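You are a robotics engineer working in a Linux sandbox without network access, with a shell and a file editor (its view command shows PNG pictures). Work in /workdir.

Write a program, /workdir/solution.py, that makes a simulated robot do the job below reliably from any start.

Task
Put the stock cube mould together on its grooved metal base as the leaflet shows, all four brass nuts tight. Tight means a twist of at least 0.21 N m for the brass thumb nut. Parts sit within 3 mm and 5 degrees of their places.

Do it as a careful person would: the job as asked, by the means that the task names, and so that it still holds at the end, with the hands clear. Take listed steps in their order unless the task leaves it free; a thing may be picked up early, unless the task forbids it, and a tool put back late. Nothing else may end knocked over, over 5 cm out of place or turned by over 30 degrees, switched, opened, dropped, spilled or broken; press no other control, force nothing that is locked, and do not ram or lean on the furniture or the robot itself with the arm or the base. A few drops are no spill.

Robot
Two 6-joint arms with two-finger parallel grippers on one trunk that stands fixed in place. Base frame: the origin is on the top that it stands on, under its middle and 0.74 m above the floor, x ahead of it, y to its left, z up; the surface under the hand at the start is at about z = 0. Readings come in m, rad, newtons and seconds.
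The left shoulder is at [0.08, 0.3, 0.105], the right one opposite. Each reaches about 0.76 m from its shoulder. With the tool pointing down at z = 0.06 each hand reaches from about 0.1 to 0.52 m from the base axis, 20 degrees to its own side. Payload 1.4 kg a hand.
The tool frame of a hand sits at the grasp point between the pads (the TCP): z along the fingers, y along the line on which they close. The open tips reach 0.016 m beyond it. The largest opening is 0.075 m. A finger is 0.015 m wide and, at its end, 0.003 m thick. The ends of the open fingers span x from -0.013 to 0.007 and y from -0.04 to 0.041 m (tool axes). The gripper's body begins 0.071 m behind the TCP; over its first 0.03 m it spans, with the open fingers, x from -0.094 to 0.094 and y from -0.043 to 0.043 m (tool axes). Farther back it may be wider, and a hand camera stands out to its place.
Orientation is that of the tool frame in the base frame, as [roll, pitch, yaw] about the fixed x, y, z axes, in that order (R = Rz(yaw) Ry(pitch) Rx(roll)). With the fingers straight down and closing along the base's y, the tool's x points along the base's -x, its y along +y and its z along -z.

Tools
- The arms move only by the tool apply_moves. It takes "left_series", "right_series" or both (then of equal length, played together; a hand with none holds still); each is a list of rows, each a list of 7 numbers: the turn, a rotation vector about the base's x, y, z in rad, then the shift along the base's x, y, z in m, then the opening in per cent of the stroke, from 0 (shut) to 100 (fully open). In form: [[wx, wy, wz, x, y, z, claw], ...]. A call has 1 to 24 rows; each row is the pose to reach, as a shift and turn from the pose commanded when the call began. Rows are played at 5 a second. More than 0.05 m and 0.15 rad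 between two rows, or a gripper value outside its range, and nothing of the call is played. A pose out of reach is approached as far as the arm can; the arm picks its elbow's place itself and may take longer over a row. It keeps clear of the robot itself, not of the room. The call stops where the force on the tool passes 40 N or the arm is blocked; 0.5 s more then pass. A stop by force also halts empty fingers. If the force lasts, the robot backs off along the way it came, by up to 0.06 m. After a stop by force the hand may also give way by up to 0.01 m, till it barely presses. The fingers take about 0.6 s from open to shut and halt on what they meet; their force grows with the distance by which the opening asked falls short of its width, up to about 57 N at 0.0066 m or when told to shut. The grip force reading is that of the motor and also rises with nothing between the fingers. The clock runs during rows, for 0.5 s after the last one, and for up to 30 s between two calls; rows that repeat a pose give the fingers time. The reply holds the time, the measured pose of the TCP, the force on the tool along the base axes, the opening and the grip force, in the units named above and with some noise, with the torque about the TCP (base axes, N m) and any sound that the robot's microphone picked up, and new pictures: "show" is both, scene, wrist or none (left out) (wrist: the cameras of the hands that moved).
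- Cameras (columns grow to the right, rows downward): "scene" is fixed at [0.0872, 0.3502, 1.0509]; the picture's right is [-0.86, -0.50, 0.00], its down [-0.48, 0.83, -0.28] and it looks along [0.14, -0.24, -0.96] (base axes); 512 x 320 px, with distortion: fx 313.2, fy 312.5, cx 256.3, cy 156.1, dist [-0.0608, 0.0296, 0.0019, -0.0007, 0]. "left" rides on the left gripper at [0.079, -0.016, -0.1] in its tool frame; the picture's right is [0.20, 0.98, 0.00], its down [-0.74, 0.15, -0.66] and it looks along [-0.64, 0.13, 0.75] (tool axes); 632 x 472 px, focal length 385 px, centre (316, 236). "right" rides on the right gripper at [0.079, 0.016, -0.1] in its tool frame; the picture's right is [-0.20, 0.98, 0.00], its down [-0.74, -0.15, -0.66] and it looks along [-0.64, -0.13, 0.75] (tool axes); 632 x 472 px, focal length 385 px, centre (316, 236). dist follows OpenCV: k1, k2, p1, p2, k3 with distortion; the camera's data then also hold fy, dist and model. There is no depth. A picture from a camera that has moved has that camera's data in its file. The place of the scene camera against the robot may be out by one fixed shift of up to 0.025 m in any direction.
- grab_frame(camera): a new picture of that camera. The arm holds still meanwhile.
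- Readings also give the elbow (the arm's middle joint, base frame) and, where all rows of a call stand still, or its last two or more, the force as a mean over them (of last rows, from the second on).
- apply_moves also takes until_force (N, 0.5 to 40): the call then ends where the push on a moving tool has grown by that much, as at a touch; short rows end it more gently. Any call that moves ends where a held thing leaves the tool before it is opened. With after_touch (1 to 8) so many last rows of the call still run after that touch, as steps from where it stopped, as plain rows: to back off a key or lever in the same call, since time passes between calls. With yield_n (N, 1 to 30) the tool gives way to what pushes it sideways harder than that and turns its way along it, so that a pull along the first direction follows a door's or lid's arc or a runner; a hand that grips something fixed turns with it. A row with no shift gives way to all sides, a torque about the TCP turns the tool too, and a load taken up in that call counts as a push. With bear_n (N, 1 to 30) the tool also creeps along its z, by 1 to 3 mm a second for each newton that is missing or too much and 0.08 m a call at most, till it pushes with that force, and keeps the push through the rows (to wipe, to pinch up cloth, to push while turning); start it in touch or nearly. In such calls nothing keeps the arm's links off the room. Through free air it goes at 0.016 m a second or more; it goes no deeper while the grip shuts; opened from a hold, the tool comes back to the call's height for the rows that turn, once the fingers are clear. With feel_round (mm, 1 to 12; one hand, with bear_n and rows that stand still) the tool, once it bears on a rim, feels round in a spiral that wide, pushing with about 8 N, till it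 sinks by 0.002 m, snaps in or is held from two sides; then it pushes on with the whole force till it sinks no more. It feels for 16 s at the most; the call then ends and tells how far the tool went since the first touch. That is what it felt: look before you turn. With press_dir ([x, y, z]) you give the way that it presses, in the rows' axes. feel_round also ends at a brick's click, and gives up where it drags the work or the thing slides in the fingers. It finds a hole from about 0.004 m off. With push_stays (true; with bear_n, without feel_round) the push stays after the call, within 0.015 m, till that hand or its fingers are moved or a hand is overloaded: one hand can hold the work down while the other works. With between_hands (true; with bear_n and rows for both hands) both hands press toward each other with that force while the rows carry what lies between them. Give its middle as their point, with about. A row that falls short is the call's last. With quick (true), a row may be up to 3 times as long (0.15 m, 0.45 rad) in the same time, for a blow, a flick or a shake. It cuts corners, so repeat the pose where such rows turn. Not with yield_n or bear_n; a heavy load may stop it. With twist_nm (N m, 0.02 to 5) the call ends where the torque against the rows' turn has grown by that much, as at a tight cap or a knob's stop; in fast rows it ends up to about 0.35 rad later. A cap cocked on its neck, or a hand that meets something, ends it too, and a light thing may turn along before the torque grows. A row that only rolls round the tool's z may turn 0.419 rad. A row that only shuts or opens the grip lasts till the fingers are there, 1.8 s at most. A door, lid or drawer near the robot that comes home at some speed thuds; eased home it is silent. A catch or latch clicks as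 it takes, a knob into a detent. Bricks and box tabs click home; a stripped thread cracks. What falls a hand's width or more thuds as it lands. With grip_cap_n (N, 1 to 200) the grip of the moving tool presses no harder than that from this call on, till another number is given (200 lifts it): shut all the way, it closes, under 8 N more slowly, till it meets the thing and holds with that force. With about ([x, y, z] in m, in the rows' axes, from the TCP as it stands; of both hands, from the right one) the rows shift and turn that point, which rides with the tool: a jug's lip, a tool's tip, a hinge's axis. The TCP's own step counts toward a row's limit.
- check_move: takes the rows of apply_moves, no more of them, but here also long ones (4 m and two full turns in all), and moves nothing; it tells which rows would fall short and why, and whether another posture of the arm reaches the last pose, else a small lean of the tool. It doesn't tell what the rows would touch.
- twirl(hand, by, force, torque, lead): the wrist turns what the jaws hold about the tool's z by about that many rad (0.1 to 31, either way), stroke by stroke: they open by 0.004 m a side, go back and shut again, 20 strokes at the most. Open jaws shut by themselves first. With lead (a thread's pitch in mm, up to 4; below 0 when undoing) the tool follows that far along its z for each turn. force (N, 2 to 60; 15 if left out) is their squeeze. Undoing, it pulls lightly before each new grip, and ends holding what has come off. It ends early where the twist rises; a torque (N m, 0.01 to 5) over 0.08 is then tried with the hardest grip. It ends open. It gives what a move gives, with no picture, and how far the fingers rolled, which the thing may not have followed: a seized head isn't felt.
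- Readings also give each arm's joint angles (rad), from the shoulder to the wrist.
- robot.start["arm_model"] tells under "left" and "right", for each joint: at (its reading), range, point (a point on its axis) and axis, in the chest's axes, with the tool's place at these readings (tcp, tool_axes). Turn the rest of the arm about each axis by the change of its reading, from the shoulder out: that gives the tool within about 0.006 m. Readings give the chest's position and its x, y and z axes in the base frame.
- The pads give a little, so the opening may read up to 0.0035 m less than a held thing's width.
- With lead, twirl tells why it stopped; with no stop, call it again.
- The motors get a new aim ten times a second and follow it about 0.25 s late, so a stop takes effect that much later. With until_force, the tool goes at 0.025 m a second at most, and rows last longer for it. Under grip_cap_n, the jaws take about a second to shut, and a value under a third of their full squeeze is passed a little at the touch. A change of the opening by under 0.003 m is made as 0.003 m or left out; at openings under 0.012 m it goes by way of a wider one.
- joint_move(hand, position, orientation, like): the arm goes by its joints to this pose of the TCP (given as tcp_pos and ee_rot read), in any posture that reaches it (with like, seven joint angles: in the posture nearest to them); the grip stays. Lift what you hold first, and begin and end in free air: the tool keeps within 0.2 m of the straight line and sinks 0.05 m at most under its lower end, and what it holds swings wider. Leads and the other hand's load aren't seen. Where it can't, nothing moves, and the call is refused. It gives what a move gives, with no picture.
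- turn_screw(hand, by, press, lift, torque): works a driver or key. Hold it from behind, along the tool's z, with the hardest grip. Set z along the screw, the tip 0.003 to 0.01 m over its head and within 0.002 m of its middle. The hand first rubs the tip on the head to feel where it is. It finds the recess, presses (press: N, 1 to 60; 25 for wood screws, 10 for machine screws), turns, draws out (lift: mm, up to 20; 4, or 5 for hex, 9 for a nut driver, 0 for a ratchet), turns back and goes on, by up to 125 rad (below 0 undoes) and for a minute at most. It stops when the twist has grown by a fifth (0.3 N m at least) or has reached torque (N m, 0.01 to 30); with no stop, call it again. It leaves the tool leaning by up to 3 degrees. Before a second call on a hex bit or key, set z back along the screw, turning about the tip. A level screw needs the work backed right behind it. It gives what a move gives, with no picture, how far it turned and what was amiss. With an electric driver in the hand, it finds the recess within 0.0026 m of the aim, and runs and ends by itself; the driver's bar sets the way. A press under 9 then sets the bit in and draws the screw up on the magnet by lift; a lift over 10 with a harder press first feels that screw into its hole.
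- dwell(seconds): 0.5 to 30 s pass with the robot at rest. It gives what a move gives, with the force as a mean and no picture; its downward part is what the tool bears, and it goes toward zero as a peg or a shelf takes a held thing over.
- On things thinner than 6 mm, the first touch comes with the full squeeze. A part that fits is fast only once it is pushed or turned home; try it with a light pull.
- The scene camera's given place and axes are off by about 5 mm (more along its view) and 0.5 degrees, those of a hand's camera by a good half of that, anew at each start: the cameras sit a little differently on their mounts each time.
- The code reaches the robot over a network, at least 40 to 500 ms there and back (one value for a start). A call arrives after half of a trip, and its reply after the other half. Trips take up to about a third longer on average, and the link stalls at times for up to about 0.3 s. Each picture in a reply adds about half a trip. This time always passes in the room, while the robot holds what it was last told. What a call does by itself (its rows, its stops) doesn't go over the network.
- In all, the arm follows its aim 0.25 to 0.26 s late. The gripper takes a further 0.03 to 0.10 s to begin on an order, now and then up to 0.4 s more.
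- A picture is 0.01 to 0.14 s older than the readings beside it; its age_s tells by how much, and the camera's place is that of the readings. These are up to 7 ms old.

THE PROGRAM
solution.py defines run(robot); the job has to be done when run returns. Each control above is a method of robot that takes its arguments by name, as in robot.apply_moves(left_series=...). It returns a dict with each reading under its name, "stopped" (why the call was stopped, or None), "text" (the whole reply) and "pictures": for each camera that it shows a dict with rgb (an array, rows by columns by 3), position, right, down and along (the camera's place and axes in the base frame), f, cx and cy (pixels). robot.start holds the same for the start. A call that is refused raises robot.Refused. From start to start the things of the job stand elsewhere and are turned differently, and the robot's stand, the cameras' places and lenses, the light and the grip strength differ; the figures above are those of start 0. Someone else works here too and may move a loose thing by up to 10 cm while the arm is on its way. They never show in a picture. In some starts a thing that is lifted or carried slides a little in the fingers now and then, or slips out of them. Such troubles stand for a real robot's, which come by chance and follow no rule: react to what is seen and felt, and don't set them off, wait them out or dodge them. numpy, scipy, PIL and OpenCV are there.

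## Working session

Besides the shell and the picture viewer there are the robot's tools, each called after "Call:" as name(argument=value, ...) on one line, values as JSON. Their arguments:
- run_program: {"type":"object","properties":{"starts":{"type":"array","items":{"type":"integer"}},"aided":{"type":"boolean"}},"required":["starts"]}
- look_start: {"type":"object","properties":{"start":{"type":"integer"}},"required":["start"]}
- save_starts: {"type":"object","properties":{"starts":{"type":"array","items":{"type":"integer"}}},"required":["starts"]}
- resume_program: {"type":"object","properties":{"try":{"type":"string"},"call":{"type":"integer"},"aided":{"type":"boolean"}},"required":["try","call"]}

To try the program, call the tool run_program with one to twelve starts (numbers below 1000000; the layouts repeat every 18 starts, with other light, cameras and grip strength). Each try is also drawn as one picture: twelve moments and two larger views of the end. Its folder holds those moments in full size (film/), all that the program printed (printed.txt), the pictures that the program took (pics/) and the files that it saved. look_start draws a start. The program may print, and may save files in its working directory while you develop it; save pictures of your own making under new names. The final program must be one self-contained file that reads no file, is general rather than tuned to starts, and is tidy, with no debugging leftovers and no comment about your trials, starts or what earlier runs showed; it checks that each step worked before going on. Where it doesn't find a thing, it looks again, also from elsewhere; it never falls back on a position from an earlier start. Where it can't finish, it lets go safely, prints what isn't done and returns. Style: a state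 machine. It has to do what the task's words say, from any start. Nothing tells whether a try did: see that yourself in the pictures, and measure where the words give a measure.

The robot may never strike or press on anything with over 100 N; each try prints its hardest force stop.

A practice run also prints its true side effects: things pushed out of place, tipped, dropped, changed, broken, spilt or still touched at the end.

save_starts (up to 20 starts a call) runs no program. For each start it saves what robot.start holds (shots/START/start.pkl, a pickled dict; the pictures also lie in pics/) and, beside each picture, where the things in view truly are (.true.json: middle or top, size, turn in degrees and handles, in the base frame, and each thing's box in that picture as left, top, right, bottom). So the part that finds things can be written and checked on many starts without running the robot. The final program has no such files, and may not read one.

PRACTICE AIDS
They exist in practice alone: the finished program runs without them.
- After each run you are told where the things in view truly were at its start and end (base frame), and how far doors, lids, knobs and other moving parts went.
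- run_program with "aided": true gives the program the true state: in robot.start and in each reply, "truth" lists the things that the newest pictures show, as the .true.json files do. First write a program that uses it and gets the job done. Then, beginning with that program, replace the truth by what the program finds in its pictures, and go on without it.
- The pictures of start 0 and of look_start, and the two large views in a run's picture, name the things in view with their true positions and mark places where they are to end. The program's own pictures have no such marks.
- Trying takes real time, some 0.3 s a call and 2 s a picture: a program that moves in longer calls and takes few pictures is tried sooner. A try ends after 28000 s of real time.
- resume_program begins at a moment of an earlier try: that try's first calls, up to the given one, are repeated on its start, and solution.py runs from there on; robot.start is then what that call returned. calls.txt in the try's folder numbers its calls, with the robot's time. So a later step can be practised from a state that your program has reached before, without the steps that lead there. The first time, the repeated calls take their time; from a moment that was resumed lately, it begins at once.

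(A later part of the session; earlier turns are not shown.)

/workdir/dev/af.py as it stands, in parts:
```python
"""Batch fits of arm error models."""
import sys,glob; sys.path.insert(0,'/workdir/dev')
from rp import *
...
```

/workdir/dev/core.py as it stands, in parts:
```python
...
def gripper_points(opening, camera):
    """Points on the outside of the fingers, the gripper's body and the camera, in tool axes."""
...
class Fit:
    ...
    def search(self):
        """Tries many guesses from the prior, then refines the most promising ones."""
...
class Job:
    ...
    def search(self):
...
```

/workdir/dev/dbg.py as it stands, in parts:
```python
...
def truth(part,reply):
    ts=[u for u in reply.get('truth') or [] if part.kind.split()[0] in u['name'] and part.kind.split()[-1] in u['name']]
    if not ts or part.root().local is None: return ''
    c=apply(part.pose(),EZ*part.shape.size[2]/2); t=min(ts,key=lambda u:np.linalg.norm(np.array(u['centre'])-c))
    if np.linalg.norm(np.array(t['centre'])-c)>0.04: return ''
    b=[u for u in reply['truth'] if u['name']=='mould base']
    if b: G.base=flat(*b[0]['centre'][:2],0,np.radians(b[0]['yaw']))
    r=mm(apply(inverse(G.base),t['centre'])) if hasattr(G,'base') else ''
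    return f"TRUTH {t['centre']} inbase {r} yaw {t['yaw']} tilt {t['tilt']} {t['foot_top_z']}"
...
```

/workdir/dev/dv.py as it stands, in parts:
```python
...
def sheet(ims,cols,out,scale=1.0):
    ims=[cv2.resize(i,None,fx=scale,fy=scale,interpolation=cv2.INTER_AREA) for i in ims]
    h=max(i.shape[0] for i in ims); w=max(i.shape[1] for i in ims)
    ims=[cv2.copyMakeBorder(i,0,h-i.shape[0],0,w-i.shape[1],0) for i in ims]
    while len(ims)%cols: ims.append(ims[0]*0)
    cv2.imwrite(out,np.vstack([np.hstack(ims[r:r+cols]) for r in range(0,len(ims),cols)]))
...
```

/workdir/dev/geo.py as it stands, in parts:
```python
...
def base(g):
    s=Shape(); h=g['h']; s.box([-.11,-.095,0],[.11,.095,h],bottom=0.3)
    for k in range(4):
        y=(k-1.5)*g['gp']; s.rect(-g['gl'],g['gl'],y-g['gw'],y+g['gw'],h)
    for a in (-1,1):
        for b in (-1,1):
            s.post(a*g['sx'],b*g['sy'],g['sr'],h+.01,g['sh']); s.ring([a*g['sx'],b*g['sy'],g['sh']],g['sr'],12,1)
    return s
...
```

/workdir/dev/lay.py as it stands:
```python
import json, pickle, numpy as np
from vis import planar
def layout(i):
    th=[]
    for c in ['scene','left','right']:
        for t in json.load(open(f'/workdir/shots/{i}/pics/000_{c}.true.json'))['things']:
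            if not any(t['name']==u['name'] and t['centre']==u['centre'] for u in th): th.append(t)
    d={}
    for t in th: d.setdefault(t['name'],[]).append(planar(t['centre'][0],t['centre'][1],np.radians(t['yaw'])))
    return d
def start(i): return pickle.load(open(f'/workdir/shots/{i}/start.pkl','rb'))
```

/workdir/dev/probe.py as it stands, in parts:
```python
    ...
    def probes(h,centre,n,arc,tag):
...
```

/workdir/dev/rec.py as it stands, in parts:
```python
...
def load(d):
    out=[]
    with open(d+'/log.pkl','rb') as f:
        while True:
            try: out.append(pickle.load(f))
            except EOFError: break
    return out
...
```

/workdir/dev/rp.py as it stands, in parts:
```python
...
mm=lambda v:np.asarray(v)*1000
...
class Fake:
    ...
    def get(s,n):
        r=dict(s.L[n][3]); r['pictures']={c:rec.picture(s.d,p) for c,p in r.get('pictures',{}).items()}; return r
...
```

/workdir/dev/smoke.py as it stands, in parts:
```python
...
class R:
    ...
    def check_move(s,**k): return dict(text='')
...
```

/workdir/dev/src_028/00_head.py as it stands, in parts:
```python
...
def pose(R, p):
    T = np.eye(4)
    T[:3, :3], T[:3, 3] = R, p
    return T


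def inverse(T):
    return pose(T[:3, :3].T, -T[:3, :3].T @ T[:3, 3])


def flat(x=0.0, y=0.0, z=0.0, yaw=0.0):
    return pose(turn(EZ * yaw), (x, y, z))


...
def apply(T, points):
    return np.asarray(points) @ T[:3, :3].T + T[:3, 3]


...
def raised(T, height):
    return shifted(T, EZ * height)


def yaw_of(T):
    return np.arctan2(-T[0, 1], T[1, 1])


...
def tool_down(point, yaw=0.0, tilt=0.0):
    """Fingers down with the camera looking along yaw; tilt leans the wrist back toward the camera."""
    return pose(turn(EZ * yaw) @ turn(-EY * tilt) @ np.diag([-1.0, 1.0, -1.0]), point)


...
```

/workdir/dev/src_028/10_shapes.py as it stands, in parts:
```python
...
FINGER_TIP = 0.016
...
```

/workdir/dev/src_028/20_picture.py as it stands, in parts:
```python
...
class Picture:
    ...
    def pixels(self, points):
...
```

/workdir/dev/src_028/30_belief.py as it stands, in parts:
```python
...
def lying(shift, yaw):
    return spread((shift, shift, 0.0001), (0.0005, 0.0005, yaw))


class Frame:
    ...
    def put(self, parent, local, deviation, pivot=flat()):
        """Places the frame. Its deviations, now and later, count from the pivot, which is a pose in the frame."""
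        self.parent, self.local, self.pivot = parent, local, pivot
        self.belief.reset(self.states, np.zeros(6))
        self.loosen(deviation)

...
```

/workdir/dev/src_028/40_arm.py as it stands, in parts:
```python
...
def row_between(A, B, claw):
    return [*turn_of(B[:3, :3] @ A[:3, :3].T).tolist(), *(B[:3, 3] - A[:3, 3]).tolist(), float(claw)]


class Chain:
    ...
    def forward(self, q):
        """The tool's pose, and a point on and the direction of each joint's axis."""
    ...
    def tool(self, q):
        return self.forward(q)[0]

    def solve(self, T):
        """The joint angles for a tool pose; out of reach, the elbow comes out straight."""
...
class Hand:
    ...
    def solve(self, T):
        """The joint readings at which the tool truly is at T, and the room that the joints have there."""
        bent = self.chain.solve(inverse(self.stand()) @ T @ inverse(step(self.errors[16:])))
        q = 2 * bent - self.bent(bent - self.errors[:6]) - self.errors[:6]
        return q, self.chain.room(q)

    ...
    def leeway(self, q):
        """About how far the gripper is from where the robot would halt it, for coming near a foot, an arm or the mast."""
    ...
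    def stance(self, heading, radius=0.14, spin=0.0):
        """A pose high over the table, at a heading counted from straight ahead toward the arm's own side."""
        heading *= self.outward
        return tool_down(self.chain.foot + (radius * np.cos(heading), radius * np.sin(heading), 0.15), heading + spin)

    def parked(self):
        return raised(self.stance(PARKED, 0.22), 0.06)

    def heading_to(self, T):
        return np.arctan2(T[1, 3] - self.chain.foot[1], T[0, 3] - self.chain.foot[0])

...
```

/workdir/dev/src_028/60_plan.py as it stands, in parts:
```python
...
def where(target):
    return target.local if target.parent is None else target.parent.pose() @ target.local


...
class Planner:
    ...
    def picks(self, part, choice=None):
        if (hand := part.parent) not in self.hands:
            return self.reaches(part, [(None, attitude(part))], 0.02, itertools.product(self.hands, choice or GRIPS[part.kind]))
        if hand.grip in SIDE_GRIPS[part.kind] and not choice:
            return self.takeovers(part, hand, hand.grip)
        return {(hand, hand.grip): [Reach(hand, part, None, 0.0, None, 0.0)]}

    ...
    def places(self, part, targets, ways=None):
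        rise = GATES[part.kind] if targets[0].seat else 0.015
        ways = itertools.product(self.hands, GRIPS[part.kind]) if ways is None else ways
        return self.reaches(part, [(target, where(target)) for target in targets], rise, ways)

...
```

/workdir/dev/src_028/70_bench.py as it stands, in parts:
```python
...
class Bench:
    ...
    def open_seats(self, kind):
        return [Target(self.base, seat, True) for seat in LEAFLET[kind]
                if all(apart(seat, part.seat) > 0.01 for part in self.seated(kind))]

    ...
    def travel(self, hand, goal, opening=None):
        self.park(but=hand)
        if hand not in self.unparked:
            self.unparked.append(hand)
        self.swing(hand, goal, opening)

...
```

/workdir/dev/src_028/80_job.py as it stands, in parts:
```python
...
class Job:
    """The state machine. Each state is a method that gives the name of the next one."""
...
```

```bash
cd /workdir; cat > dev/n13.py <<'E'
import sys; sys.path.insert(0,'/workdir/dev')
from rp import *
from lay import layout,start
class R:
    class Refused(Exception): pass
r=R(); r.start=start(13); j=Job(r); b=j.bench; d=layout(13); b.room.bare[:]=1
T=d['mould base'][0]; b.base.put(None,flat(*T[:2,3],0,yaw_of(T)),lying(.001,.01))
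nut=b.things['nut'][0]; nut.put(None,flat(0.021,-0.178),lying(.001,.01))
P=b.planner; picks=P.picks(nut); places=P.places(nut,b.open_seats('nut'))
rows=[]
for (h,g),rs in picks.items():
    for x in rs:
        lee=[h.leeway(h.solve(raised(x.tool,z))[0]) for z in (0,.02,.04,.06,.1)]
        room=[h.solve(raised(x.tool,z))[1] for z in (0,.02,.04,.06,.1)]
        rows.append((x.cost+g.cost,h.side,round(g.tilt,1),round(x.spin-h.heading_to(nut.pose()),2),mm(lee),np.array(room)*100,[ (p.site.local[:2,3]*1000).round().tolist() for p in places.get((h,g),[])][::8]))
for r in sorted(rows,key=lambda r:r[0])[:45]: print('%.2f'%r[0],*r[1:])
E
OMP_NUM_THREADS=1 python3 dev/n13.py
```

```text
1.84 left -0.6 -1.8 [22.4 24.  28.9 36.7 57.5] [31.2 29.1 26.6 21.5  5. ] [[-60.0, -80.0], [60.0, 80.0]]
1.86 left -0.4 -1.8 [13.5 17.1 24.  33.7 53. ] [30.3 27.6 24.5 17.6 -0.9] [[-60.0, -80.0], [-60.0, 80.0]]
1.96 right -0.4 0.9 [11.9 15.1 19.  23.4 31.9] [45.3 36.1 27.1 18.4  1.7] [[-60.0, -80.0]]
2.13 right -0.6 0.9 [16.1 17.1 19.1 21.7 27.4] [36.8 28.3 19.9 11.5 -4.9] [[-60.0, -80.0]]
2.27 right -0.2 0.9 [ 4.6 10.1 18.8 26.5 37.7] [52.1 42.5 33.4 24.6  8. ] [[-60.0, -80.0], [60.0, -80.0]]
2.36 right -0.6 1.35 [12.2 14.  19.4 27.8 39.8] [43.1 35.3 26.1 17.1 -0.2] [[-60.0, -80.0]]
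2.41 left -0.2 -1.8 [ 4.   9.4 18.2 29.5 42.8] [ 27.9  24.7  19.5  11.  -11.2] [[-60.0, -80.0], [-60.0, 80.0], [60.0, -80.0], [60.0, 80.0]]
2.68 right -0.4 1.35 [ 4.6  8.5 15.9 26.2 40.1] [49.8 39.9 30.5 21.4  4.2] [[-60.0, -80.0]]
3.10 right -0.6 -0.9 [ 7.9  9.8 15.4 24.1 42.1] [36.8 28.3 19.9 11.5 -4.9] [[-60.0, -80.0]]
3.63 right -0.2 1.35 [-3.3  2.6 11.9 23.9 37.8] [51.2 42.9 33.6 24.7  8.2] [[-60.0, -80.0], [60.0, -80.0]]
3.64 right -0.4 -0.9 [ 0.8  4.9 12.6 23.2 48. ] [45.3 36.1 27.2 18.4  1.7] [[-60.0, -80.0]]
3.69 left 0.6 0.9 [-1.7  5.  15.  27.4 31.4] [46.4 43.9 41.1 37.8 29.6] [[-60.0, -80.0], [-60.0, 80.0], [60.0, -80.0]]
3.86 right 0.0 0.9 [-5.8  1.4 11.8 24.7 42. ] [50.6 47.1 38.1 29.6 13.6] [[-60.0, -80.0], [60.0, -80.0]]
3.96 left 0.6 1.35 [-4.9  2.1 12.3 21.4 21.4] [27.8 24.6 20.6 13.7 -9.3] [[-60.0, -80.0], [-60.0, 80.0], [60.0, -80.0]]
4.08 left 0.0 -1.8 [-6.2  0.9 11.4 22.  24. ] [ 23.9  19.3  10.8   1.1 -31.1] [[-60.0, -80.0], [-60.0, 80.0], [60.0, -80.0], [60.0, 80.0], [60.0, 80.0]]
4.29 right 0.0 -0.45 [-7.   0.2 10.7 23.7 43.1] [53.4 48.9 39.9 31.4 15.3] [[-60.0, -80.0], [60.0, -80.0]]
4.74 right -0.2 -0.9 [-6.3 -0.2  9.4 21.6 48.6] [52.1 42.5 33.4 24.6  8.1] [[-60.0, -80.0], [60.0, -80.0]]
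4.76 right -0.6 1.8 [-4.2 -2.   4.2 13.4 20.4] [18.6 18.6 18.6 18.6  2.9] [[-60.0, -80.0]]
4.98 left 0.5 0.9 [-7.7 -0.2 10.6 18.5 18.5] [41.3 38.5 35.4 31.7 22.3] [[-60.0, -80.0], [-60.0, 80.0], [60.0, -80.0], [60.0, 80.0]]
5.51 left 0.5 1.35 [-10.1  -2.3   8.7  11.3  11.3] [ 26.5  23.   18.8  11.3 -15.4] [[-60.0, -80.0], [-60.0, 80.0], [60.0, -80.0], [60.0, 80.0]]
5.57 right 0.0 1.35 [-11.   -3.5   7.4  20.8  35.3] [46.5 43.8 34.9 26.4 10.7] [[-60.0, -80.0], [60.0, -80.0]]
5.73 right 0.1 0.9 [-11.1  -3.2   8.   21.6  38.5] [46.5 48.5 39.7 31.4 15.9] [[-60.0, -80.0], [60.0, -80.0]]
5.92 right -0.4 1.8 [-9.8 -5.2  3.2 12.4 22.4] [32.6 32.6 32.  22.6  5.3] [[-60.0, -80.0]]
5.98 left 0.1 -1.8 [-11.5  -3.5   7.7  11.8  17.8] [ 21.2  14.1   5.1  -5.7 -33.1] [[-60.0, -80.0], [-60.0, 80.0], [60.0, -80.0], [60.0, -80.0], [60.0, 80.0]]
6.05 right 0.1 -0.45 [-12.   -4.    7.3  21.   41.5] [47.7 51.8 42.9 34.5 18.9] [[-60.0, -80.0], [60.0, -80.0]]
6.18 left 0.0 -1.35 [-11.8  -4.2   6.8   8.2  19.8] [ 12.9   7.7  -3.4 -22.5 -29.3] [[-60.0, -80.0], [-60.0, 80.0], [60.0, -80.0], [60.0, 80.0], [60.0, 80.0]]
6.36 right -0.6 -1.35 [-9.8 -7.5 -1.   9.1 36.2] [44.7 35.3 26.1 17.1 -0.2] [[-60.0, -80.0]]
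6.42 right 0.0 -0.9 [-13.   -5.3   5.8  19.4  42. ] [50.6 47.2 38.1 29.6 13.6] [[-60.0, -80.0], [60.0, -80.0]]
7.17 left 0.4 0.9 [-14.   -5.6   5.6   5.6   5.6] [35.6 32.5 29.  24.8 13.5] [[-60.0, -80.0], [-60.0, 80.0], [60.0, -80.0], [60.0, 80.0], [60.0, 80.0]]
7.30 right 0.1 1.35 [-14.8  -6.6   5.   19.   34. ] [44.9 43.4 34.6 26.3 11. ] [[-60.0, -80.0], [60.0, -80.0]]
7.58 right -0.2 1.8 [-14.6  -8.    2.3  12.5  24.8] [41.3 41.2 31.9 23.1  7.1] [[-60.0, -80.0], [60.0, -80.0]]
7.75 left 0.1 -1.35 [-15.3  -7.    1.    1.   11.9] [ 16.7  12.1   4.   -9.9 -27.8] [[-60.0, -80.0], [-60.0, 80.0], [60.0, -80.0], [60.0, -80.0], [60.0, 80.0]]
7.80 left 0.4 1.35 [-15.3  -6.8   1.7   1.7   3.1] [ 24.7  21.   16.4   8.  -25.1] [[-60.0, -80.0], [-60.0, 80.0], [60.0, -80.0], [60.0, 80.0], [60.0, 80.0]]
8.02 right -0.4 -1.35 [-14.7  -9.9  -1.   11.   40.1] [49.8 39.9 30.5 21.4  4.3] [[-60.0, -80.0]]
```

```bash
cd /workdir; python3 - <<'E'
import pickle
P=pickle.load(open('runs/023_start8/probes.pkl','rb'))
print(len(P))
for p in P[:3]+P[-2:]: print(p[0],p[3][:900]); print()
E
ls -la runs/024_start8; grep -n "def gripper_points" -A22 src/10_shapes.py; cat dev/pg.py
```

```text
1450
own [[-0.76403134 -0.60252355  0.23069784  0.09511508]
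 [-0.5768027   0.79810111  0.1741645  -0.2929874 ]
 [-0.28905841  0.         -0.95731146  0.03549933]
 [ 0.          0.          0.          1.        ]]

own [[-0.89718677 -0.34007665 -0.28178674  0.10408857]
 [-0.32445025  0.94039772 -0.10190272 -0.30405097]
 [ 0.29964634  0.         -0.95405035  0.01912308]
 [ 0.          0.          0.          1.        ]]

own [[-0.76885078 -0.55828022 -0.31175578  0.09329859]
 [-0.51736625  0.82965246 -0.20978313 -0.1961151 ]
 [ 0.37576672  0.         -0.92671429  0.01482743]
 [ 0.          0.          0.          1.        ]]

pole [[-0.65470343  0.7021511   0.2799058   0.03390933]
 [ 0.64562173  0.71202797 -0.2760231  -0.00682529]
 [-0.39311068  0.         -0.91949116  0.03471186]
 [ 0.          0.          0.          1.        ]]

pole [[-0.31297697  0.92618224  0.21031378  0.01776598]
 [ 0.76874038  0.37707621 -0.51657697  0.04222816]
 [-0.55774873  0.         -0.83000985  0.03328016]
 [ 0.          0.          0.          1.        ]]

total 1152
drwxr-xr-x   2 agent agent    4096 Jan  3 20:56 .
drwxr-xr-x 103 agent agent    4096 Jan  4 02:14 ..
-rw-r--r--   1 agent agent   26387 Jan  1  1970 calls.txt
-rw-r--r--   1 agent agent 1130807 Jan  1  1970 film.png
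-rw-r--r--   1 agent agent      70 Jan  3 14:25 printed.txt
-rw-r--r--   1 agent agent      93 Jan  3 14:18 solution.py
235:def gripper_points(opening, camera):
236-    """Points on the outside of the fingers, the gripper's body and the camera, in tool axes."""
237-    points = []
238-    for z in np.r_[0.016:-0.02:-0.006, -0.03:-0.072:-0.01]:
239-        back = np.interp(-z, (-0.0145, 0.03, 0.071), (-0.0074, -0.046, -0.09))
240-        thick = np.interp(-z, (-0.016, 0.0113, 0.045), (0.003, 0.0077, 0.0216))
241-        for x in np.linspace(back, 0.006, int((0.006 - back) / 0.012) + 2):
242-            points += [(x, side * min(opening / 2 + y, 0.046), z) for side in (-1, 1) for y in (0, thick)]
243-    points += itertools.product(np.linspace(-0.094, 0.04, 8), np.linspace(-0.043, 0.043, 5), (-0.071,))
244-    points += itertools.product((-0.094, 0.04), (-0.043, 0, 0.043), (-0.1, -0.16))
245-    points += itertools.product((0.055, 0.08, 0.105), camera[1] + np.array([-0.023, 0, 0.023]), (-0.083, -0.105, -0.13))
246-    return np.array(points)
247-
248-
249-SHAPES = {"base": base_shape(), "long rack": rack_shape(0.1003, 0.0602, 4, 0.030, 0.18),
250-          "cross rack": rack_shape(0.0705, 0.096, 6, 0.032, 0.12), "long slat": slat_shape(0.09, 0.036, 6, True, GREY),
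251-          "cross slat": slat_shape(0.06, 0.028, 4, False, ORANGE), "lid": lid_shape(), "bar": bar_shape(),
252-          "nut": nut_shape()}
from pb import *
S=[d for d in D if d[0] in('own','other') and d[1]==5 and d[5]>5 and 'body' in d[2]]
fw=[C['right' if d[0]=='own' else 'left'].forward(d[3]) for d in S]; T=np.array([f[0] for f in fw]); SH=np.array([f[1][1] for f in fw]); EL=np.array([f[1][2] for f in fw])
def seg(p,a,b):
    t=np.clip(((p-a)*(b-a)).sum(-1)/((b-a)**2).sum(-1),0,1); return np.linalg.norm(p-a-t[...,None]*(b-a),axis=-1)
cam=seg(T[:,:3,:3]@np.array([.088,.02,-.15])+T[:,:3,3],SH,EL)-.068
tip=T[:,:3,3]+0.016*T[:,:3,2]-F; s=cam>.006; tilt=np.arcsin(-T[:,2,0])
if __name__=='__main__':
  ims=[]
  for lo,hi in ((0,.012),(.012,.05),(.05,.2)):
    im=np.full((420,560,3),255,np.uint8)
    for k in range(-3,4): cv2.line(im,(280+k*80,0),(280+k*80,420),(200,)*3); cv2.line(im,(0,320-k*80),(560,320-k*80),(200,)*3)
    for p,t in zip(tip[s],tilt[s]):
        if lo<=p[2]<hi: cv2.circle(im,(int(280-p[1]*1600),int(320-p[0]*1600)),3,(int(np.clip(128-t*200,0,255)),0,int(np.clip(128+t*200,0,255))),-1)
    ims.append(im)
  sheet(ims,3,'a.png',.9)
```

```bash
cd /workdir; cat > dev/probe2.py <<'E'
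from dv import *
import pickle,re,time
def main(robot):
    b=Bench(robot); L,R=b.hands; seed=int(robot.start['pictures']['scene']['rgb'].sum()); rnd=np.random.default_rng(seed); out=[]; t0=time.time()
    def probes(h,n):
        here=h.chain.tool(h.command); k=0
        while k<n:
            p=np.array([rnd.uniform(-.1,.1),h.outward*rnd.uniform(-.27,.42),rnd.choice([0.005,rnd.uniform(0,0.18),rnd.uniform(0,0.18)])])
            a=rnd.uniform(-1.3,1.3); u=np.array([np.cos(a),np.sin(a),0])
            yaw=h.heading_to(flat(*(p+.06*u)))+rnd.uniform(-1.9,1.9); tilt=rnd.uniform(-0.7,0.7)
            qs=[]
            for r in np.linspace(0.16,0,20):
                q,room=h.solve(tool_down(p+r*u,yaw,tilt)@flat(z=-FINGER_TIP))
                if room<0.03: break
                qs.append(q)
            if len(qs)<6 or h.leeway(qs[0])<0.01 or np.abs(np.diff(qs,axis=0)).max()>0.3: continue
            qs=[*np.linspace(h.q,qs[0],6)[1:-1],*qs]; k+=1
            t=robot.check_move(**{h.side+'_series':[row_between(here,h.chain.tool(q),56.) for q in qs]})['text']
            out.append((h.side,np.float32(qs),t[:600]))
        pickle.dump(({k:v for k,v in robot.start.items() if k!='pictures'},out),open(f'/workdir/dev/probes_{seed}.pkl','wb')); print(h.side,time.time()-t0,t[:400])
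    b.travel(L,L.parked(),0.075)
    b.travel(R,R.stance(-0.5,0.25),0.042); probes(R,1200)
    b.travel(L,L.stance(-0.5,0.25),0.042); probes(L,1200)
    pickle.dump(({k:v for k,v in robot.start.items() if k!='pictures'},out),open('probes.pkl','wb'))
E
cat > solution.py <<'E'
import sys; sys.path.insert(0,'/workdir/dev')
import probe2
def run(robot): probe2.main(robot)
E
cat dev/dv.py | head -20
```

```text
"""development drawing"""
from core import *
def overlay(belief,picture,camera,parts,gain=1.5,scale=2):
    im=np.clip(picture.rgb[:,:,::-1].astype('f')*gain,0,255).astype(np.uint8)
    im[picture.free==0]=(im[picture.free==0]*0.7+np.array([40,0,0])).astype('uint8')
    im=cv2.resize(im,None,fx=scale,fy=scale,interpolation=cv2.INTER_CUBIC)
    if parts:
        f=Fit(belief,picture,camera,parts,np.zeros(STATES)); P,_=f.placed(np.array(f.seen))
        for p in picture.pixels(P):
            if picture.lookup(picture.free,p[None])[0]: cv2.circle(im,tuple((((p+.5)*scale-.5)*16).astype(int)),int(9*scale),(0,0,255),-1,cv2.LINE_AA,4)
    return im
def sheet(ims,cols,out,scale=1.0):
    ims=[cv2.resize(i,None,fx=scale,fy=scale,interpolation=cv2.INTER_AREA) for i in ims]
    h=max(i.shape[0] for i in ims); w=max(i.shape[1] for i in ims)
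    ims=[cv2.copyMakeBorder(i,0,h-i.shape[0],0,w-i.shape[1],0) for i in ims]
    while len(ims)%cols: ims.append(ims[0]*0)
    cv2.imwrite(out,np.vstack([np.hstack(ims[r:r+cols]) for r in range(0,len(ims),cols)]))
def from_truth(belief,things,dev=(0.001,0.01)):
    names={'mould base':'base','mould lid':'lid','clamp bar':'bar','brass thumb nut':'nut'}; d={}
    for t in things: d.setdefault(t['name'],[]).append(flat(t['centre'][0],t['centre'][1],0,np.radians(t['yaw'])))
```

Call:
run_program(starts=[319,8], aided=true)

```text
start 319: the program ran to its end; ended at 948 s after 2407 calls; force stops 0; side effects: none; picture: runs/030_start319/film.png
truly, at the start (base frame, m): mould base middle [0.226, 0.073, 0.039], turned -4.0 degrees; long slat middle [0.183, 0.331, 0.025], turned -74.0 degrees; long slat middle [0.212, 0.339, 0.025], turned -74.0 degrees; long slat middle [0.24, 0.347, 0.025], turned -74.0 degrees; long slat middle [0.269, 0.355, 0.025], turned -74.0 degrees; cross slat middle [0.404, 0.383, 0.021], turned 3.0 degrees; cross slat middle [0.406, 0.351, 0.021], turned 3.0 degrees; cross slat middle [0.407, 0.319, 0.021], turned 3.0 degrees; cross slat middle [0.409, 0.287, 0.021], turned 3.0 degrees; cross slat middle [0.41, 0.256, 0.021], turned 3.0 degrees; cross slat middle [0.412, 0.224, 0.021], turned 3.0 degrees; mould lid middle [0.401, -0.191, 0.018], turned -91.0 degrees; clamp bar middle [0.289, -0.193, 0.006], turned -92.0 degrees; clamp bar middle [0.204, -0.14, 0.006], turned -86.0 degrees; brass thumb nut middle [0.021, -0.178, 0.008], turned 179.0 degrees; brass thumb nut middle [0.454, -0.033, 0.008], turned 136.0 degrees
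truly, at the end (base frame, m): mould base middle [0.226, 0.073, 0.039], turned -4.0 degrees; long slat middle [0.183, 0.331, 0.025], turned -74.0 degrees; long slat middle [0.212, 0.339, 0.025], turned -74.0 degrees; long slat middle [0.24, 0.347, 0.025], turned -74.0 degrees; long slat middle [0.269, 0.355, 0.025], turned -74.0 degrees; cross slat middle [0.404, 0.383, 0.021], turned 3.0 degrees; cross slat middle [0.406, 0.351, 0.021], turned 3.0 degrees; cross slat middle [0.407, 0.319, 0.021], turned 3.0 degrees; cross slat middle [0.409, 0.287, 0.021], turned 3.0 degrees; cross slat middle [0.41, 0.256, 0.021], turned 3.0 degrees; cross slat middle [0.412, 0.224, 0.021], turned 3.0 degrees; mould lid middle [0.401, -0.191, 0.018], turned -91.0 degrees; clamp bar middle [0.289, -0.193, 0.006], turned -92.0 degrees; clamp bar middle [0.204, -0.14, 0.006], turned -86.0 degrees; brass thumb nut middle [0.021, -0.178, 0.008], turned 179.0 degrees; brass thumb nut middle [0.454, -0.033, 0.008], turned 136.0 degrees
right 333.2659089565277 every row is in reach
left 712.0984399318695 left hand would fall short: row 10, 11, 12, 13, 14, 15, 16, 17, 18, 19, 20, 21, 22, 23, 24 (row 10: the arm would meet the robot's body; short by 0.009 m and 0.0 rad; no clear posture reaches the last pose from here)

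start 8: the program ran to its end; ended at 930 s after 2407 calls; force stops 0; side effects: none; picture: runs/030_start8/film.png
truly, at the start (base frame, m): mould base middle [0.307, 0.084, 0.039], turned -87.0 degrees; long slat middle [0.155, 0.33, 0.025], turned -78.0 degrees; long slat middle [0.185, 0.336, 0.025], turned -78.0 degrees; long slat middle [0.214, 0.342, 0.025], turned -78.0 degrees; long slat middle [0.243, 0.348, 0.025], turned -78.0 degrees; cross slat middle [0.4, 0.402, 0.021], turned 11.0 degrees; cross slat middle [0.406, 0.371, 0.021], turned 11.0 degrees; cross slat middle [0.412, 0.34, 0.021], turned 11.0 degrees; cross slat middle [0.418, 0.309, 0.021], turned 11.0 degrees; cross slat middle [0.424, 0.277, 0.021], turned 11.0 degrees; cross slat middle [0.43, 0.246, 0.021], turned 11.0 degrees; mould lid middle [0.403, -0.185, 0.018], turned -90.0 degrees; clamp bar middle [0.303, -0.174, 0.006], turned -90.0 degrees; clamp bar middle [0.168, -0.162, 0.006], turned -9.0 degrees; brass thumb nut middle [0.239, -0.076, 0.008], turned -1.0 degrees; brass thumb nut middle [0.129, -0.245, 0.008], turned -67.0 degrees
truly, at the end (base frame, m): mould base middle [0.307, 0.084, 0.039], turned -87.0 degrees; long slat middle [0.155, 0.33, 0.025], turned -78.0 degrees; long slat middle [0.185, 0.336, 0.025], turned -78.0 degrees; long slat middle [0.214, 0.342, 0.025], turned -78.0 degrees; long slat middle [0.243, 0.348, 0.025], turned -78.0 degrees; cross slat middle [0.4, 0.402, 0.021], turned 11.0 degrees; cross slat middle [0.406, 0.371, 0.021], turned 11.0 degrees; cross slat middle [0.412, 0.34, 0.021], turned 11.0 degrees; cross slat middle [0.418, 0.309, 0.021], turned 11.0 degrees; cross slat middle [0.424, 0.277,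 0.021], turned 11.0 degrees; cross slat middle [0.43, 0.246, 0.021], turned 11.0 degrees; mould lid middle [0.403, -0.185, 0.018], turned -90.0 degrees; clamp bar middle [0.303, -0.174, 0.006], turned -90.0 degrees; clamp bar middle [0.168, -0.162, 0.006], turned -9.0 degrees; brass thumb nut middle [0.239, -0.076, 0.008], turned -1.0 degrees; brass thumb nut middle [0.129, -0.245, 0.008], turned -67.0 degrees
right 328.213134765625 every row is in reach
left 697.944655418396 left hand would fall short: row 21, 22, 23, 24 (row 21: the arm would meet the robot's body; short by 0.009 m and 0.0 rad; no clear posture reaches the last pose from here; it does with the tool turned by [0.017, -0.262, 0.0] rad about the base axes)
```

```bash
cd /workdir; cp dev/core.py solution.py; ls -la dev/probes_*; cat > dev/pq.py <<'E'
import sys; sys.path.insert(0,'/workdir/dev')
from rp import *
import re,collections,glob
class R:
    class Refused(Exception): pass
HIT=[];FREE=[];why=collections.Counter()
for n,f in enumerate(sorted(glob.glob('/workdir/dev/probes_*.pkl'))):
    st,P=pickle.load(open(f,'rb')); from lay import start
    r=R(); r.start=dict(st,pictures=start(13)['pictures']); b=Bench(r); H={h.side:h for h in b.hands}
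    for side,qs,t in P:
        h=H[side]; qs=qs.astype(float)
        m=re.search(r'\(row (\d+): (.*?); short by ([\d.]+) m and ([\d.]+)',t)
        if not m: why[n,'free']+=1; FREE+=[(h,q) for q in qs[4:]]; continue
        k=int(m[1])-1; d=float(m[3]); why[n,m[2],k>4]+=1
        FREE+=[(h,q) for q in qs[4:max(4,k-1)]]
        if k>4: HIT.append((h,qs[k]+(qs[k-1]-qs[k])*min(d/0.00842,2),m[2],n,d))
def cap(p,a,b):
    t=np.clip(((p-a)*(b-a)).sum(-1)/((b-a)**2).sum(-1),0,1); return np.linalg.norm(p-a-t[...,None]*(b-a),axis=-1)
if __name__=='__main__':
    for k,v in sorted(why.items(),key=str): print(k,v)
    print(collections.Counter(h[4] for h in HIT).most_common(20))
    for w in {h[2] for h in HIT}:
      for n in (0,1):
        e=np.array([h.leeway(q) for h,q,y,i,_ in HIT if y==w and i==n]); 
        if len(e): print(w,n,len(e),mm(np.percentile(e,(1,5,25,50,60,75,85,95,99))))
    e=np.array([h.leeway(q) for h,q in FREE[::3]]); print(len(FREE),mm(np.percentile(e,(0,.1,1,5,25,50))))
E
OMP_NUM_THREADS=1 python3 dev/pq.py
```

```text
-rw-r--r-- 1 agent agent 1774066 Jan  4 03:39 dev/probes_48213623.pkl
-rw-r--r-- 1 agent agent 1773208 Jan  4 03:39 dev/probes_48806254.pkl
(0, "the arm would meet the robot's body", False) 86
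(0, "the arm would meet the robot's body", True) 1420
(0, 'free') 803
(0, 'joint 4 at its end (1 is at the shoulder)', False) 1
(0, 'joint 4, 6 at its end (1 is at the shoulder)', False) 4
(0, 'joint 6 at its end (1 is at the shoulder)', False) 57
(0, 'the arm would meet the other arm', False) 1
(0, 'the arm would meet the other arm', True) 28
(1, "the arm would meet the robot's body", False) 90
(1, "the arm would meet the robot's body", True) 1438
(1, 'free') 796
(1, 'joint 4 at its end (1 is at the shoulder)', False) 2
(1, 'joint 6 at its end (1 is at the shoulder)', False) 51
(1, 'the arm would meet the other arm', True) 23
[(0.003, 379), (0.005, 358), (0.004, 351), (0.006, 343), (0.01, 323), (0.007, 322), (0.009, 308), (0.008, 300), (0.011, 224), (0.012, 1)]
the arm would meet the robot's body 0 1420 [-56.4 -34.2  -9.4  -1.3   0.7   4.4   9.6  20.4  35.7]
the arm would meet the robot's body 1 1438 [-53.4 -32.9  -8.3  -1.4   0.8   4.9  10.1  21.3  36.2]
the arm would meet the other arm 0 28 [-15.6 -13.9  -8.1  -2.   -0.2   2.9   4.8   7.3  11.3]
the arm would meet the other arm 1 23 [-25.  -24.   -8.4  -5.6  -2.7   0.5   3.9  10.2  11.5]
54996 [-73.7 -53.4 -30.3  -7.7  15.1  31.7]
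```

```bash
cd /workdir; cat > dev/pr3.py <<'E'
from pq import *
from scipy.optimize import least_squares
def pack(L):
    fw=[h.chain.forward(q) for h,q,*_ in L]; T=np.array([f[0] for f in fw]); J=np.array([f[1] for f in fw]); o=np.array([x[0].outward for x in L])
    M=np.diag([1.,-1,1,1]); T=np.where((o<0)[:,None,None],M@T@M,T); J=J*np.c_[np.ones(len(o)),o,np.ones(len(o))][:,None]
    return T,J   # everything as the left arm
pickle.dump((pack(HIT),pack(FREE[::4]),np.array(['other arm' in h[2] for h in HIT])),open('/workdir/dev/coll.pkl','wb'))
E
OMP_NUM_THREADS=1 python3 dev/pr3.py; cat > dev/pr4.py <<'E'
import pickle,numpy as np
from scipy.optimize import least_squares
np.set_printoptions(precision=0,suppress=True,linewidth=200); mm=lambda v:np.asarray(v)*1000
(T,J),(TF,JF),other=pickle.load(open('/workdir/dev/coll.pkl','rb'))
def cap(p,a,b):
    t=np.clip(((p-a)*(b-a)).sum(-1)/((b-a)**2).sum(-1),0,1); return np.linalg.norm(p-a-t[...,None]*(b-a),axis=-1)
ap=lambda T,p:T[:,:3,:3]@np.asarray(p)+T[:,:3,3]
def old(T,J):
    body,rail,cam=[ap(T,p) for p in [(-0.02,0,-0.052),(-0.043,0,-0.122),(0.087,-0.02,-0.145)]]
    x,y,z=body[:,0]-.06,abs(body[:,1])-.3,body[:,2]; n=lambda *a:np.linalg.norm(a,axis=0)
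    return np.c_[n(x,np.maximum(0,abs(y)-.065),z-.05)-.095,n(x,y,z-.107)-.114,cap(cam,J[:,1],J[:,2])-.068,n(rail[:,0]-.06,rail[:,1]+.3)-.135,n(body[:,0],body[:,1])-.1,n(cam[:,0],cam[:,1])-.05]
if __name__=='__main__':
    O=old(T,J); s=(O[:,:4].min(1)>0.02)&~other; print(s.sum()); Tm,Jm=T[s],J[s]; rnd=np.random.default_rng(0); Z=np.zeros(2)
    def g(x,K,T,J):
        sp=x[2:].reshape(K,4); p=np.einsum('nij,kj->nki',T[:,:2,:3],sp[:,:3])+T[:,None,:2,3]
        return np.c_[cap(Z,J[:,2,:2],J[:,3,:2])-x[0],cap(Z,J[:,3,:2],J[:,4,:2])-x[1],np.linalg.norm(p,axis=2)-sp[:,3]]
    for K in (2,3,4,5):
        best=None
        for it in range(12):
            x0=np.r_[.07,.07,np.array([[-.02,0,-.05,.1],[.087,-.02,-.145,.07],[-.04,0,-.12,.09],[0,0.03,0,.05],[0,-.03,0,.05]])[:K].ravel()]; x0+=rnd.normal(size=len(x0))*.01
            r=least_squares(lambda x:np.r_[g(x,K,Tm,Jm).min(1),.02*(x-x0)],x0,loss='soft_l1',f_scale=.001,max_nfev=60)
            if best is None or r.cost<best.cost: best=r
        G=g(best.x,K,Tm,Jm); print(K,mm(best.x[:2]),mm(best.x[2:]).reshape(K,4).round().astype(int).tolist(),'res',mm(np.percentile(G.min(1),(0,1,5,25,50,75,95,99,100))),np.bincount(G.argmin(1)),'free',mm(np.percentile(g(best.x,K,TF,JF).min(1),(0,.1,1))))
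E
OMP_NUM_THREADS=1 python3 dev/pr4.py
```

```text
1434
2 [20. 64.] [[-22, 2, -60, 94], [118, -37, -77, 31]] res [-73. -57. -38. -11.  -0.   9.  24.  42. 229.] [ 82 211 993 148] free [-59. -48. -23.]
3 [18. 27.] [[-7, -6, -27, 83], [79, -21, -162, 31], [-41, 1, -104, 90]] res [-74. -55. -36. -11.   0.   7.  19.  44. 230.] [ 76   0 480 140 738] free [-57. -47. -21.]
4 [17. 18.] [[-48, -12, -114, 79], [79, -21, -159, 31], [-242, 355, -81, 315], [-7, -6, -27, 83]] res [-77. -56. -35. -10.   0.   6.  18.  41. 223.] [ 73   0 595 147 107 512] free [-181. -107.  -53.]
5 [17. 27.] [[-104, 22, -121, 35], [81, -27, -97, 32], [-93, -67, -59, 34], [-10, 33, -17, 68], [8, -62, -52, 32]] res [-48. -29. -21.  -8.  -0.   8.  22.  46. 231.] [ 84  27 186 241 357 227 312] free [-34. -30. -18.]
```

```bash
cd /workdir; cat > dev/pr5.py <<'E'
from pr4 import *
O=old(T,J); s=(O[:,:4].min(1)>0.02)&~other; Tm,Jm=T[s],J[s]; rnd=np.random.default_rng(0)
def g(x,K,T,J):
    Z=np.array([x[2],0]); sp=x[4:].reshape(K,4); p=np.einsum('nij,kj->nki',T[:,:3,:3],sp[:,:3])+T[:,None,:3,3]
    sh=lambda p:p[...,:2]-p[...,2:]*np.array([x[3],0])
    return np.c_[cap(Z,sh(J[:,2]),sh(J[:,3]))-x[0],cap(Z,sh(J[:,3]),sh(J[:,4]))-x[1],np.linalg.norm(sh(p)-Z,axis=2)-sp[:,3]]
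for K in (2,3,4,5,6):
    best=None
    for it in range(8):
        x0=np.r_[.07,.07,0,0,np.array([[-.02,0,-.05,.1],[.087,-.02,-.145,.07],[-.04,0,-.12,.09],[0,0.03,0,.05],[0,-.03,0,.05],[.08,-.02,-.09,.05]])[:K].ravel()]; x0+=rnd.normal(size=len(x0))*.01
        r=least_squares(lambda x:np.r_[g(x,K,Tm,Jm).min(1),.02*(x-x0)],x0,loss='soft_l1',f_scale=.001,max_nfev=60)
        if best is None or r.cost<best.cost: best=r
    G=g(best.x,K,Tm,Jm); print(K,mm(best.x[:4]),mm(best.x[4:]).reshape(K,4).round().astype(int).tolist(),'res',mm(np.percentile(G.min(1),(0,1,5,25,50,75,95,99,100))),np.bincount(G.argmin(1)),'free',mm(np.percentile(g(best.x,K,TF,JF).min(1),(0,.1,1))))
E
cd dev; OMP_NUM_THREADS=1 python3 pr5.py
```

```text
2 [  64.   87.   49. -464.] [[-33, 6, -71, 97], [88, -21, -110, 39]] res [-34. -23. -14.  -5.   0.   6.  19.  44. 235.] [  43   79 1093  219] free [-24. -13.   0.]
3 [  65.   85.   39. -436.] [[-13, 0, -40, 80], [90, -22, -106, 40], [-45, 1, -87, 98]] res [-33. -21. -12.  -4.  -0.   5.  15.  47. 233.] [ 42  29 490 193 680] free [-22. -11.   1.]
4 [  68.   79.   37. -441.] [[-75, -31, -64, 56], [91, -22, -104, 41], [-51, 18, -95, 92], [-12, -1, -42, 82]] res [-31. -19. -11.  -4.  -0.   3.  15.  46. 232.] [ 48   8 387 194 221 576] free [-18.  -9.   2.]
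5 [  64.   75.   42. -441.] [[-41, 1, -90, 97], [89, -21, -108, 40], [-90, -43, -51, 30], [-431, 1047, -69, 1010], [-11, -1, -41, 77]] res [-167.  -23.  -12.   -3.   -0.    4.   13.   37.  207.] [ 40   3 494 193 199  58 447] free [-401. -323. -113.]
6 [  67.   78.   38. -441.] [[-13, -1, -40, 80], [90, -22, -104, 40], [-76, -32, -62, 54], [-51, 18, -95, 91], [50, -68, 3, 17], [31, -161, -20, 61]] res [-31. -18. -11.  -4.   0.   3.  11.  28. 233.] [ 36  10 525 192 369 227  48  27] free [-59. -55. -44.]
```

```bash
cd /workdir; cat > /tmp/m.py <<'E'
import sys; sys.path.insert(0,'/workdir/dev')
from rp import *
from lay import start
ims=[]
for i in (13,0):
    p=Picture(start(i)['pictures']['scene']); im=cv2.resize(p.rgb[:,:,::-1],None,fx=2,fy=2,interpolation=cv2.INTER_CUBIC); im=np.clip(im*1.5,0,255).astype('uint8')
    for P,c in [((0,0,z),(0,0,255)) for z in np.arange(0,.8,.1)]+[((x,y,0),(0,255,0)) for x in (-.1,-.05,0.05,.1) for y in (0,)]+[((.06,y,0),(255,255,0)) for y in (-.3,.3,-.2,.2,-.4,.4)]:
        u=p.pixels(apply(inverse(p.place),np.array([P],float)))[0]; cv2.circle(im,tuple((u*2).astype(int)),3,c,-1)
    ims.append(im[160:,:700])
sheet(ims,2,'/workdir/dev/a.png')
E
OMP_NUM_THREADS=1 python3 /tmp/m.py
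```

```text
(no output)
```

View /workdir/dev/a.png

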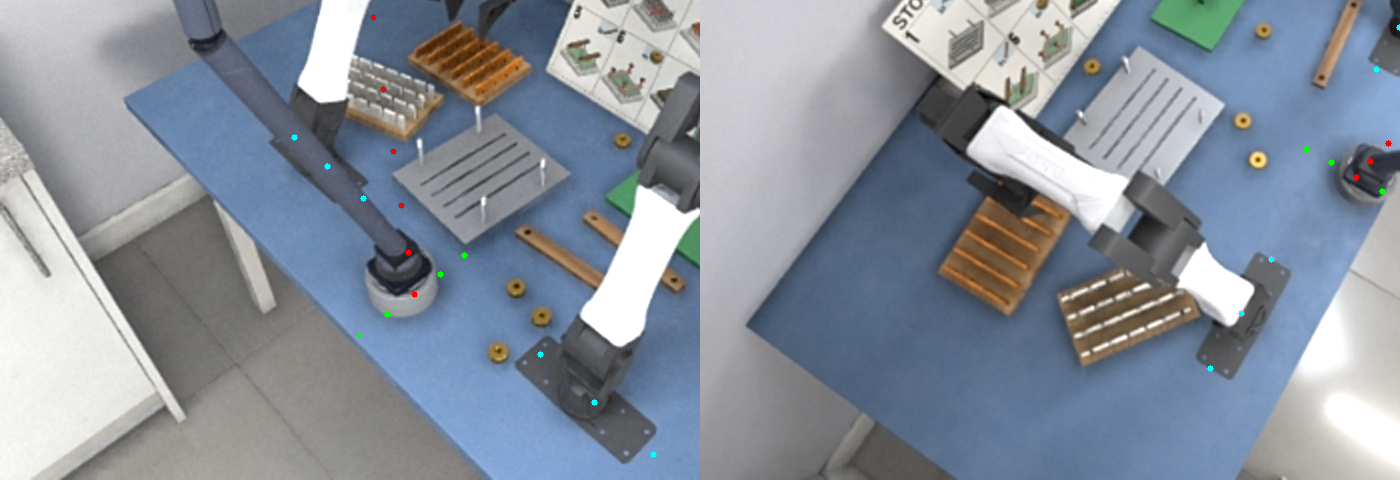

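```bash
cd /workdir; cat > dev/pr6.py <<'E'
from pr4 import *
import sys
rnd=np.random.default_rng(0)
def terms(x,K,T,J):
    s=x[:16]; sp=x[16:].reshape(K,4); p=np.einsum('nij,kj->nki',T[:,:3,:3],sp[:,:3])+T[:,None,:3,3]; r=sp[:,3]
    A=np.array
    link=J[:,2,None]+np.linspace(0,1,7)[:,None]*(J[:,3]-J[:,2])[:,None]
    m=p.copy(); m[...,1]=abs(m[...,1])
    mast=lambda p:cap(p,A([s[3],0,.08]),A([s[4],0,.5]))
    return np.stack([cap(p,A([s[0],0,0]),A([s[0],0,s[1]]))-s[2]-r, mast(p)-s[5]-r,
        cap(m,A([s[6],.3-s[7],0]),A([s[6],.3+s[7],0]))-s[8]-r, cap(m,A([s[9],.3,0]),A([s[9],.3,s[10]]))-s[11]-r,
        cap(p,J[:,1,None],J[:,2,None])-s[12]-r, cap(p,A([.06,-.3,.1]),A([.06,s[15],.37]))-s[13]-r,
        np.broadcast_to((mast(link).min(1)-s[14])[:,None],p.shape[:2])],1)
S0=[-.01,.05,.05,-.01,-.2,.03,.06,.07,.04,.06,.11,.05,.04,.05,.07,-.29]
SP=np.array([[-.03,0,-.07,.06],[.087,-.02,-.145,.025],[.085,-.02,-.1,.025],[0,0.025,0,.012],[0,-.025,0,.012],[-.08,.035,-.07,.02],[-.08,-.035,-.07,.02],[-.04,0,-.14,.04],[0,0,-.02,.03]])
sel=rnd.choice(len(T),1500,False); fs=np.argsort(old(TF,JF).min(1))[:6000:4]
for K in (2,3,5,7,8):
    best=None
    for it in range(2):
        x0=np.r_[S0,SP[:K].ravel()]; x0+=rnd.normal(size=len(x0))*.003
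        f=lambda x,T,J:terms(x,K,T,J).min((1,2))
        r=least_squares(lambda x:np.r_[f(x,T[sel],J[sel]),.02*(x-x0)],x0,loss='soft_l1',f_scale=.002,max_nfev=30)
        if best is None or r.cost<best.cost: best=r
    G=terms(best.x,K,T,J); e=G.min((1,2)); print(K,mm(best.x[:16]),mm(best.x[16:]).reshape(K,4).round().astype(int).tolist(),'res',mm(np.percentile(e,(0,1,5,25,50,75,95,99,100))),np.bincount(G.min(2).argmin(1)),np.bincount(G.min(1).argmin(1)),'free',mm(np.percentile(f(best.x,TF,JF),(0,.1,1))),flush=True)
    pickle.dump(best.x,open(f'/tmp/x{K}.pkl','wb'))
E
cd dev; time OMP_NUM_THREADS=1 python3 pr6.py
```

```text
2 [  -2.   -0.   64.    8. -175.   15.   59.   67.   58.   53.  119.   51.   34.   54.   58. -299.] [[-33, 3, -70, 72], [86, -21, -116, 26]] res [-38. -18. -12.  -4.   0.   4.  16.  29.  48.] [652 734 642 216 558  69  38] [2256  653] free [-21. -13.  -3.]
3 [  -1.   -2.   62.    8. -175.   14.   59.   68.   56.   51.  125.   48.   34.   53.   57. -297.] [[-33, 3, -69, 73], [86, -21, -118, 27], [84, -23, -100, 18]] res [-38. -18. -11.  -4.   0.   5.  16.  29.  48.] [654 731 645 154 620  67  38] [2258  533  118] free [-21. -13.  -3.]
5 [  -2.   43.   46.    7. -160.   18.   52.   62.   65.   54.  120.   53.   41.   56.   52. -304.] [[-44, 2, -83, 68], [103, -54, -119, -12], [84, -19, -115, 21], [-13, 13, -38, 39], [-4, -18, -35, 30]] res [-37. -14. -10.  -3.  -0.   4.  13.  26.  43.] [776 611 677  99 632  74  40] [1168  106  502  491  642] free [-17.  -9.  -2.]
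7 [  -2.   36.   54.   10. -164.   23.   53.   65.   66.   48.  116.   55.   48.   60.   52. -304.] [[-23, 0, -65, 52], [86, -20, -120, 15], [79, -19, -107, 14], [-11, 12, -29, 30], [-9, -11, -26, 29], [-67, 29, -92, 42], [-78, -32, -65, 20]] res [-35. -16.  -9.  -3.  -0.   3.  13.  23.  41.] [670 717 664  11 721  81  45] [592 414 172 391 624 294 422] free [-22. -12.  -2.]
8 [  -1.   31.   50.    9. -167.   19.   53.   62.   66.   51.  122.   53.   43.   54.   54. -300.] [[-24, 0, -63, 57], [88, -19, -120, 17], [82, -20, -112, 19], [5, 28, -29, 14], [0, -24, -27, 19], [-66, 29, -84, 44], [-78, -32, -64, 25], [-55, 13, -139, 49]] res [-35. -14.  -8.  -3.  -0.   3.  14.  27.  41.] [600 786 672  51 686  71  43] [783 250 364 324 477 270 422  19] free [-25. -10.  -2.]
real	0m47.667s
user	0m45.922s
sys	0m0.339s
```

```bash
cd /workdir; cat > dev/pr7.py <<'E'
from pr4 import *
from core import gripper_points
import sys
rnd=np.random.default_rng(0); A=np.array
GP=gripper_points(0.042,(0.079,-0.016,-0.1)); print(len(GP))
def terms(s,T,J,GP=GP):
    G=np.r_[GP,[s[16:19]],[s[19:22]]]
    p=np.einsum('nij,kj->nki',T[:,:3,:3],G)+T[:,None,:3,3]
    link=J[:,2,None]+np.linspace(0,1,7)[:,None]*(J[:,3]-J[:,2])[:,None]
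    m=p.copy(); m[...,1]=abs(m[...,1])
    mast=lambda p:cap(p,A([s[3],0,.08]),A([s[4],0,.5]))
    return np.stack([cap(p,A([s[0],0,0]),A([s[0],0,s[1]]))-s[2], mast(p)-s[5],
        cap(m,A([s[6],.3-s[7],0]),A([s[6],.3+s[7],0]))-s[8], cap(m,A([s[9],.3,0]),A([s[9],.3,s[10]]))-s[11],
        cap(p,J[:,1,None],J[:,2,None])-s[12], cap(p,A([.06,-.3,.1]),A([.06,s[15],.37]))-s[13],
        np.broadcast_to((mast(link).min(1)-s[14])[:,None],p.shape[:2])],1)
x0=A([-.01,.05,.06,-.01,-.2,.03,.06,.07,.06,.06,.11,.06,.05,.05,.07,-.29,.1,-.02,-.15,.1,0,-.15])
sel=rnd.choice(len(T),900,False)
f=lambda x,T,J:terms(x,T,J).min((1,2))
r=least_squares(lambda x:np.r_[f(x,T[sel],J[sel]),.02*(x-x0)],x0,loss='soft_l1',f_scale=.002,max_nfev=15)
G=terms(r.x,T,J); e=G.min((1,2)); print(mm(r.x),'res',mm(np.percentile(e,(0,1,5,25,50,75,95,99,100))),np.bincount(G.min(2).argmin(1)))
w=G.min(2).argmin(1)
for k in range(7): print(k,mm(np.percentile(e[w==k],(0,1,5,25,50,75,95,99,100))))
E
cd dev; time OMP_NUM_THREADS=1 python3 pr7.py
```

```text
343
[  -1.   26.   58.   38. -143.    7.   51.   69.   62.   63.   -2.   40.   35.    8.   34.   -5. -314. -110. -106.   90.    2. -146.] res [-50. -25. -16.  -4.   0.   5.  17.  33.  63.] [690 647 788   0 632 102  50]
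0 [-30. -23. -15.  -3.   0.   1.  13.  38.  51.]
1 [-7. -6. -5. -3.  0.  6. 24. 48. 63.]
2 [-50. -33. -21.  -7.   1.   6.  14.  21.  37.]Traceback (most recent call last):
  File "/workdir/dev/pr7.py", line 22, in <module>
    for k in range(7): print(k,mm(np.percentile(e[w==k],(0,1,5,25,50,75,95,99,100))))
                                  ~~~~~~~~~~~~~^^^^^^^^^^^^^^^^^^^^^^^^^^^^^^^^^^^^
    return _quantile_unchecked(
        a, q, axis, out, overwrite_input, method, keepdims, weights)
    return _ureduce(a,
                    func=_quantile_ureduce_func,
    ...<5 lines>...
                    overwrite_input=overwrite_input,
                    method=method)
    r = func(a, **kwargs)
    result = _quantile(arr,
                       quantiles=q,
    ...<2 lines>...
                       out=out,
                       weights=wgt)
    slices_having_nans = np.isnan(arr[-1, ...])
                                  ~~~^^^^^^^^^
IndexError: index -1 is out of bounds for axis 0 with size 0

real	0m41.013s
user	0m37.401s
sys	0m2.575s
```

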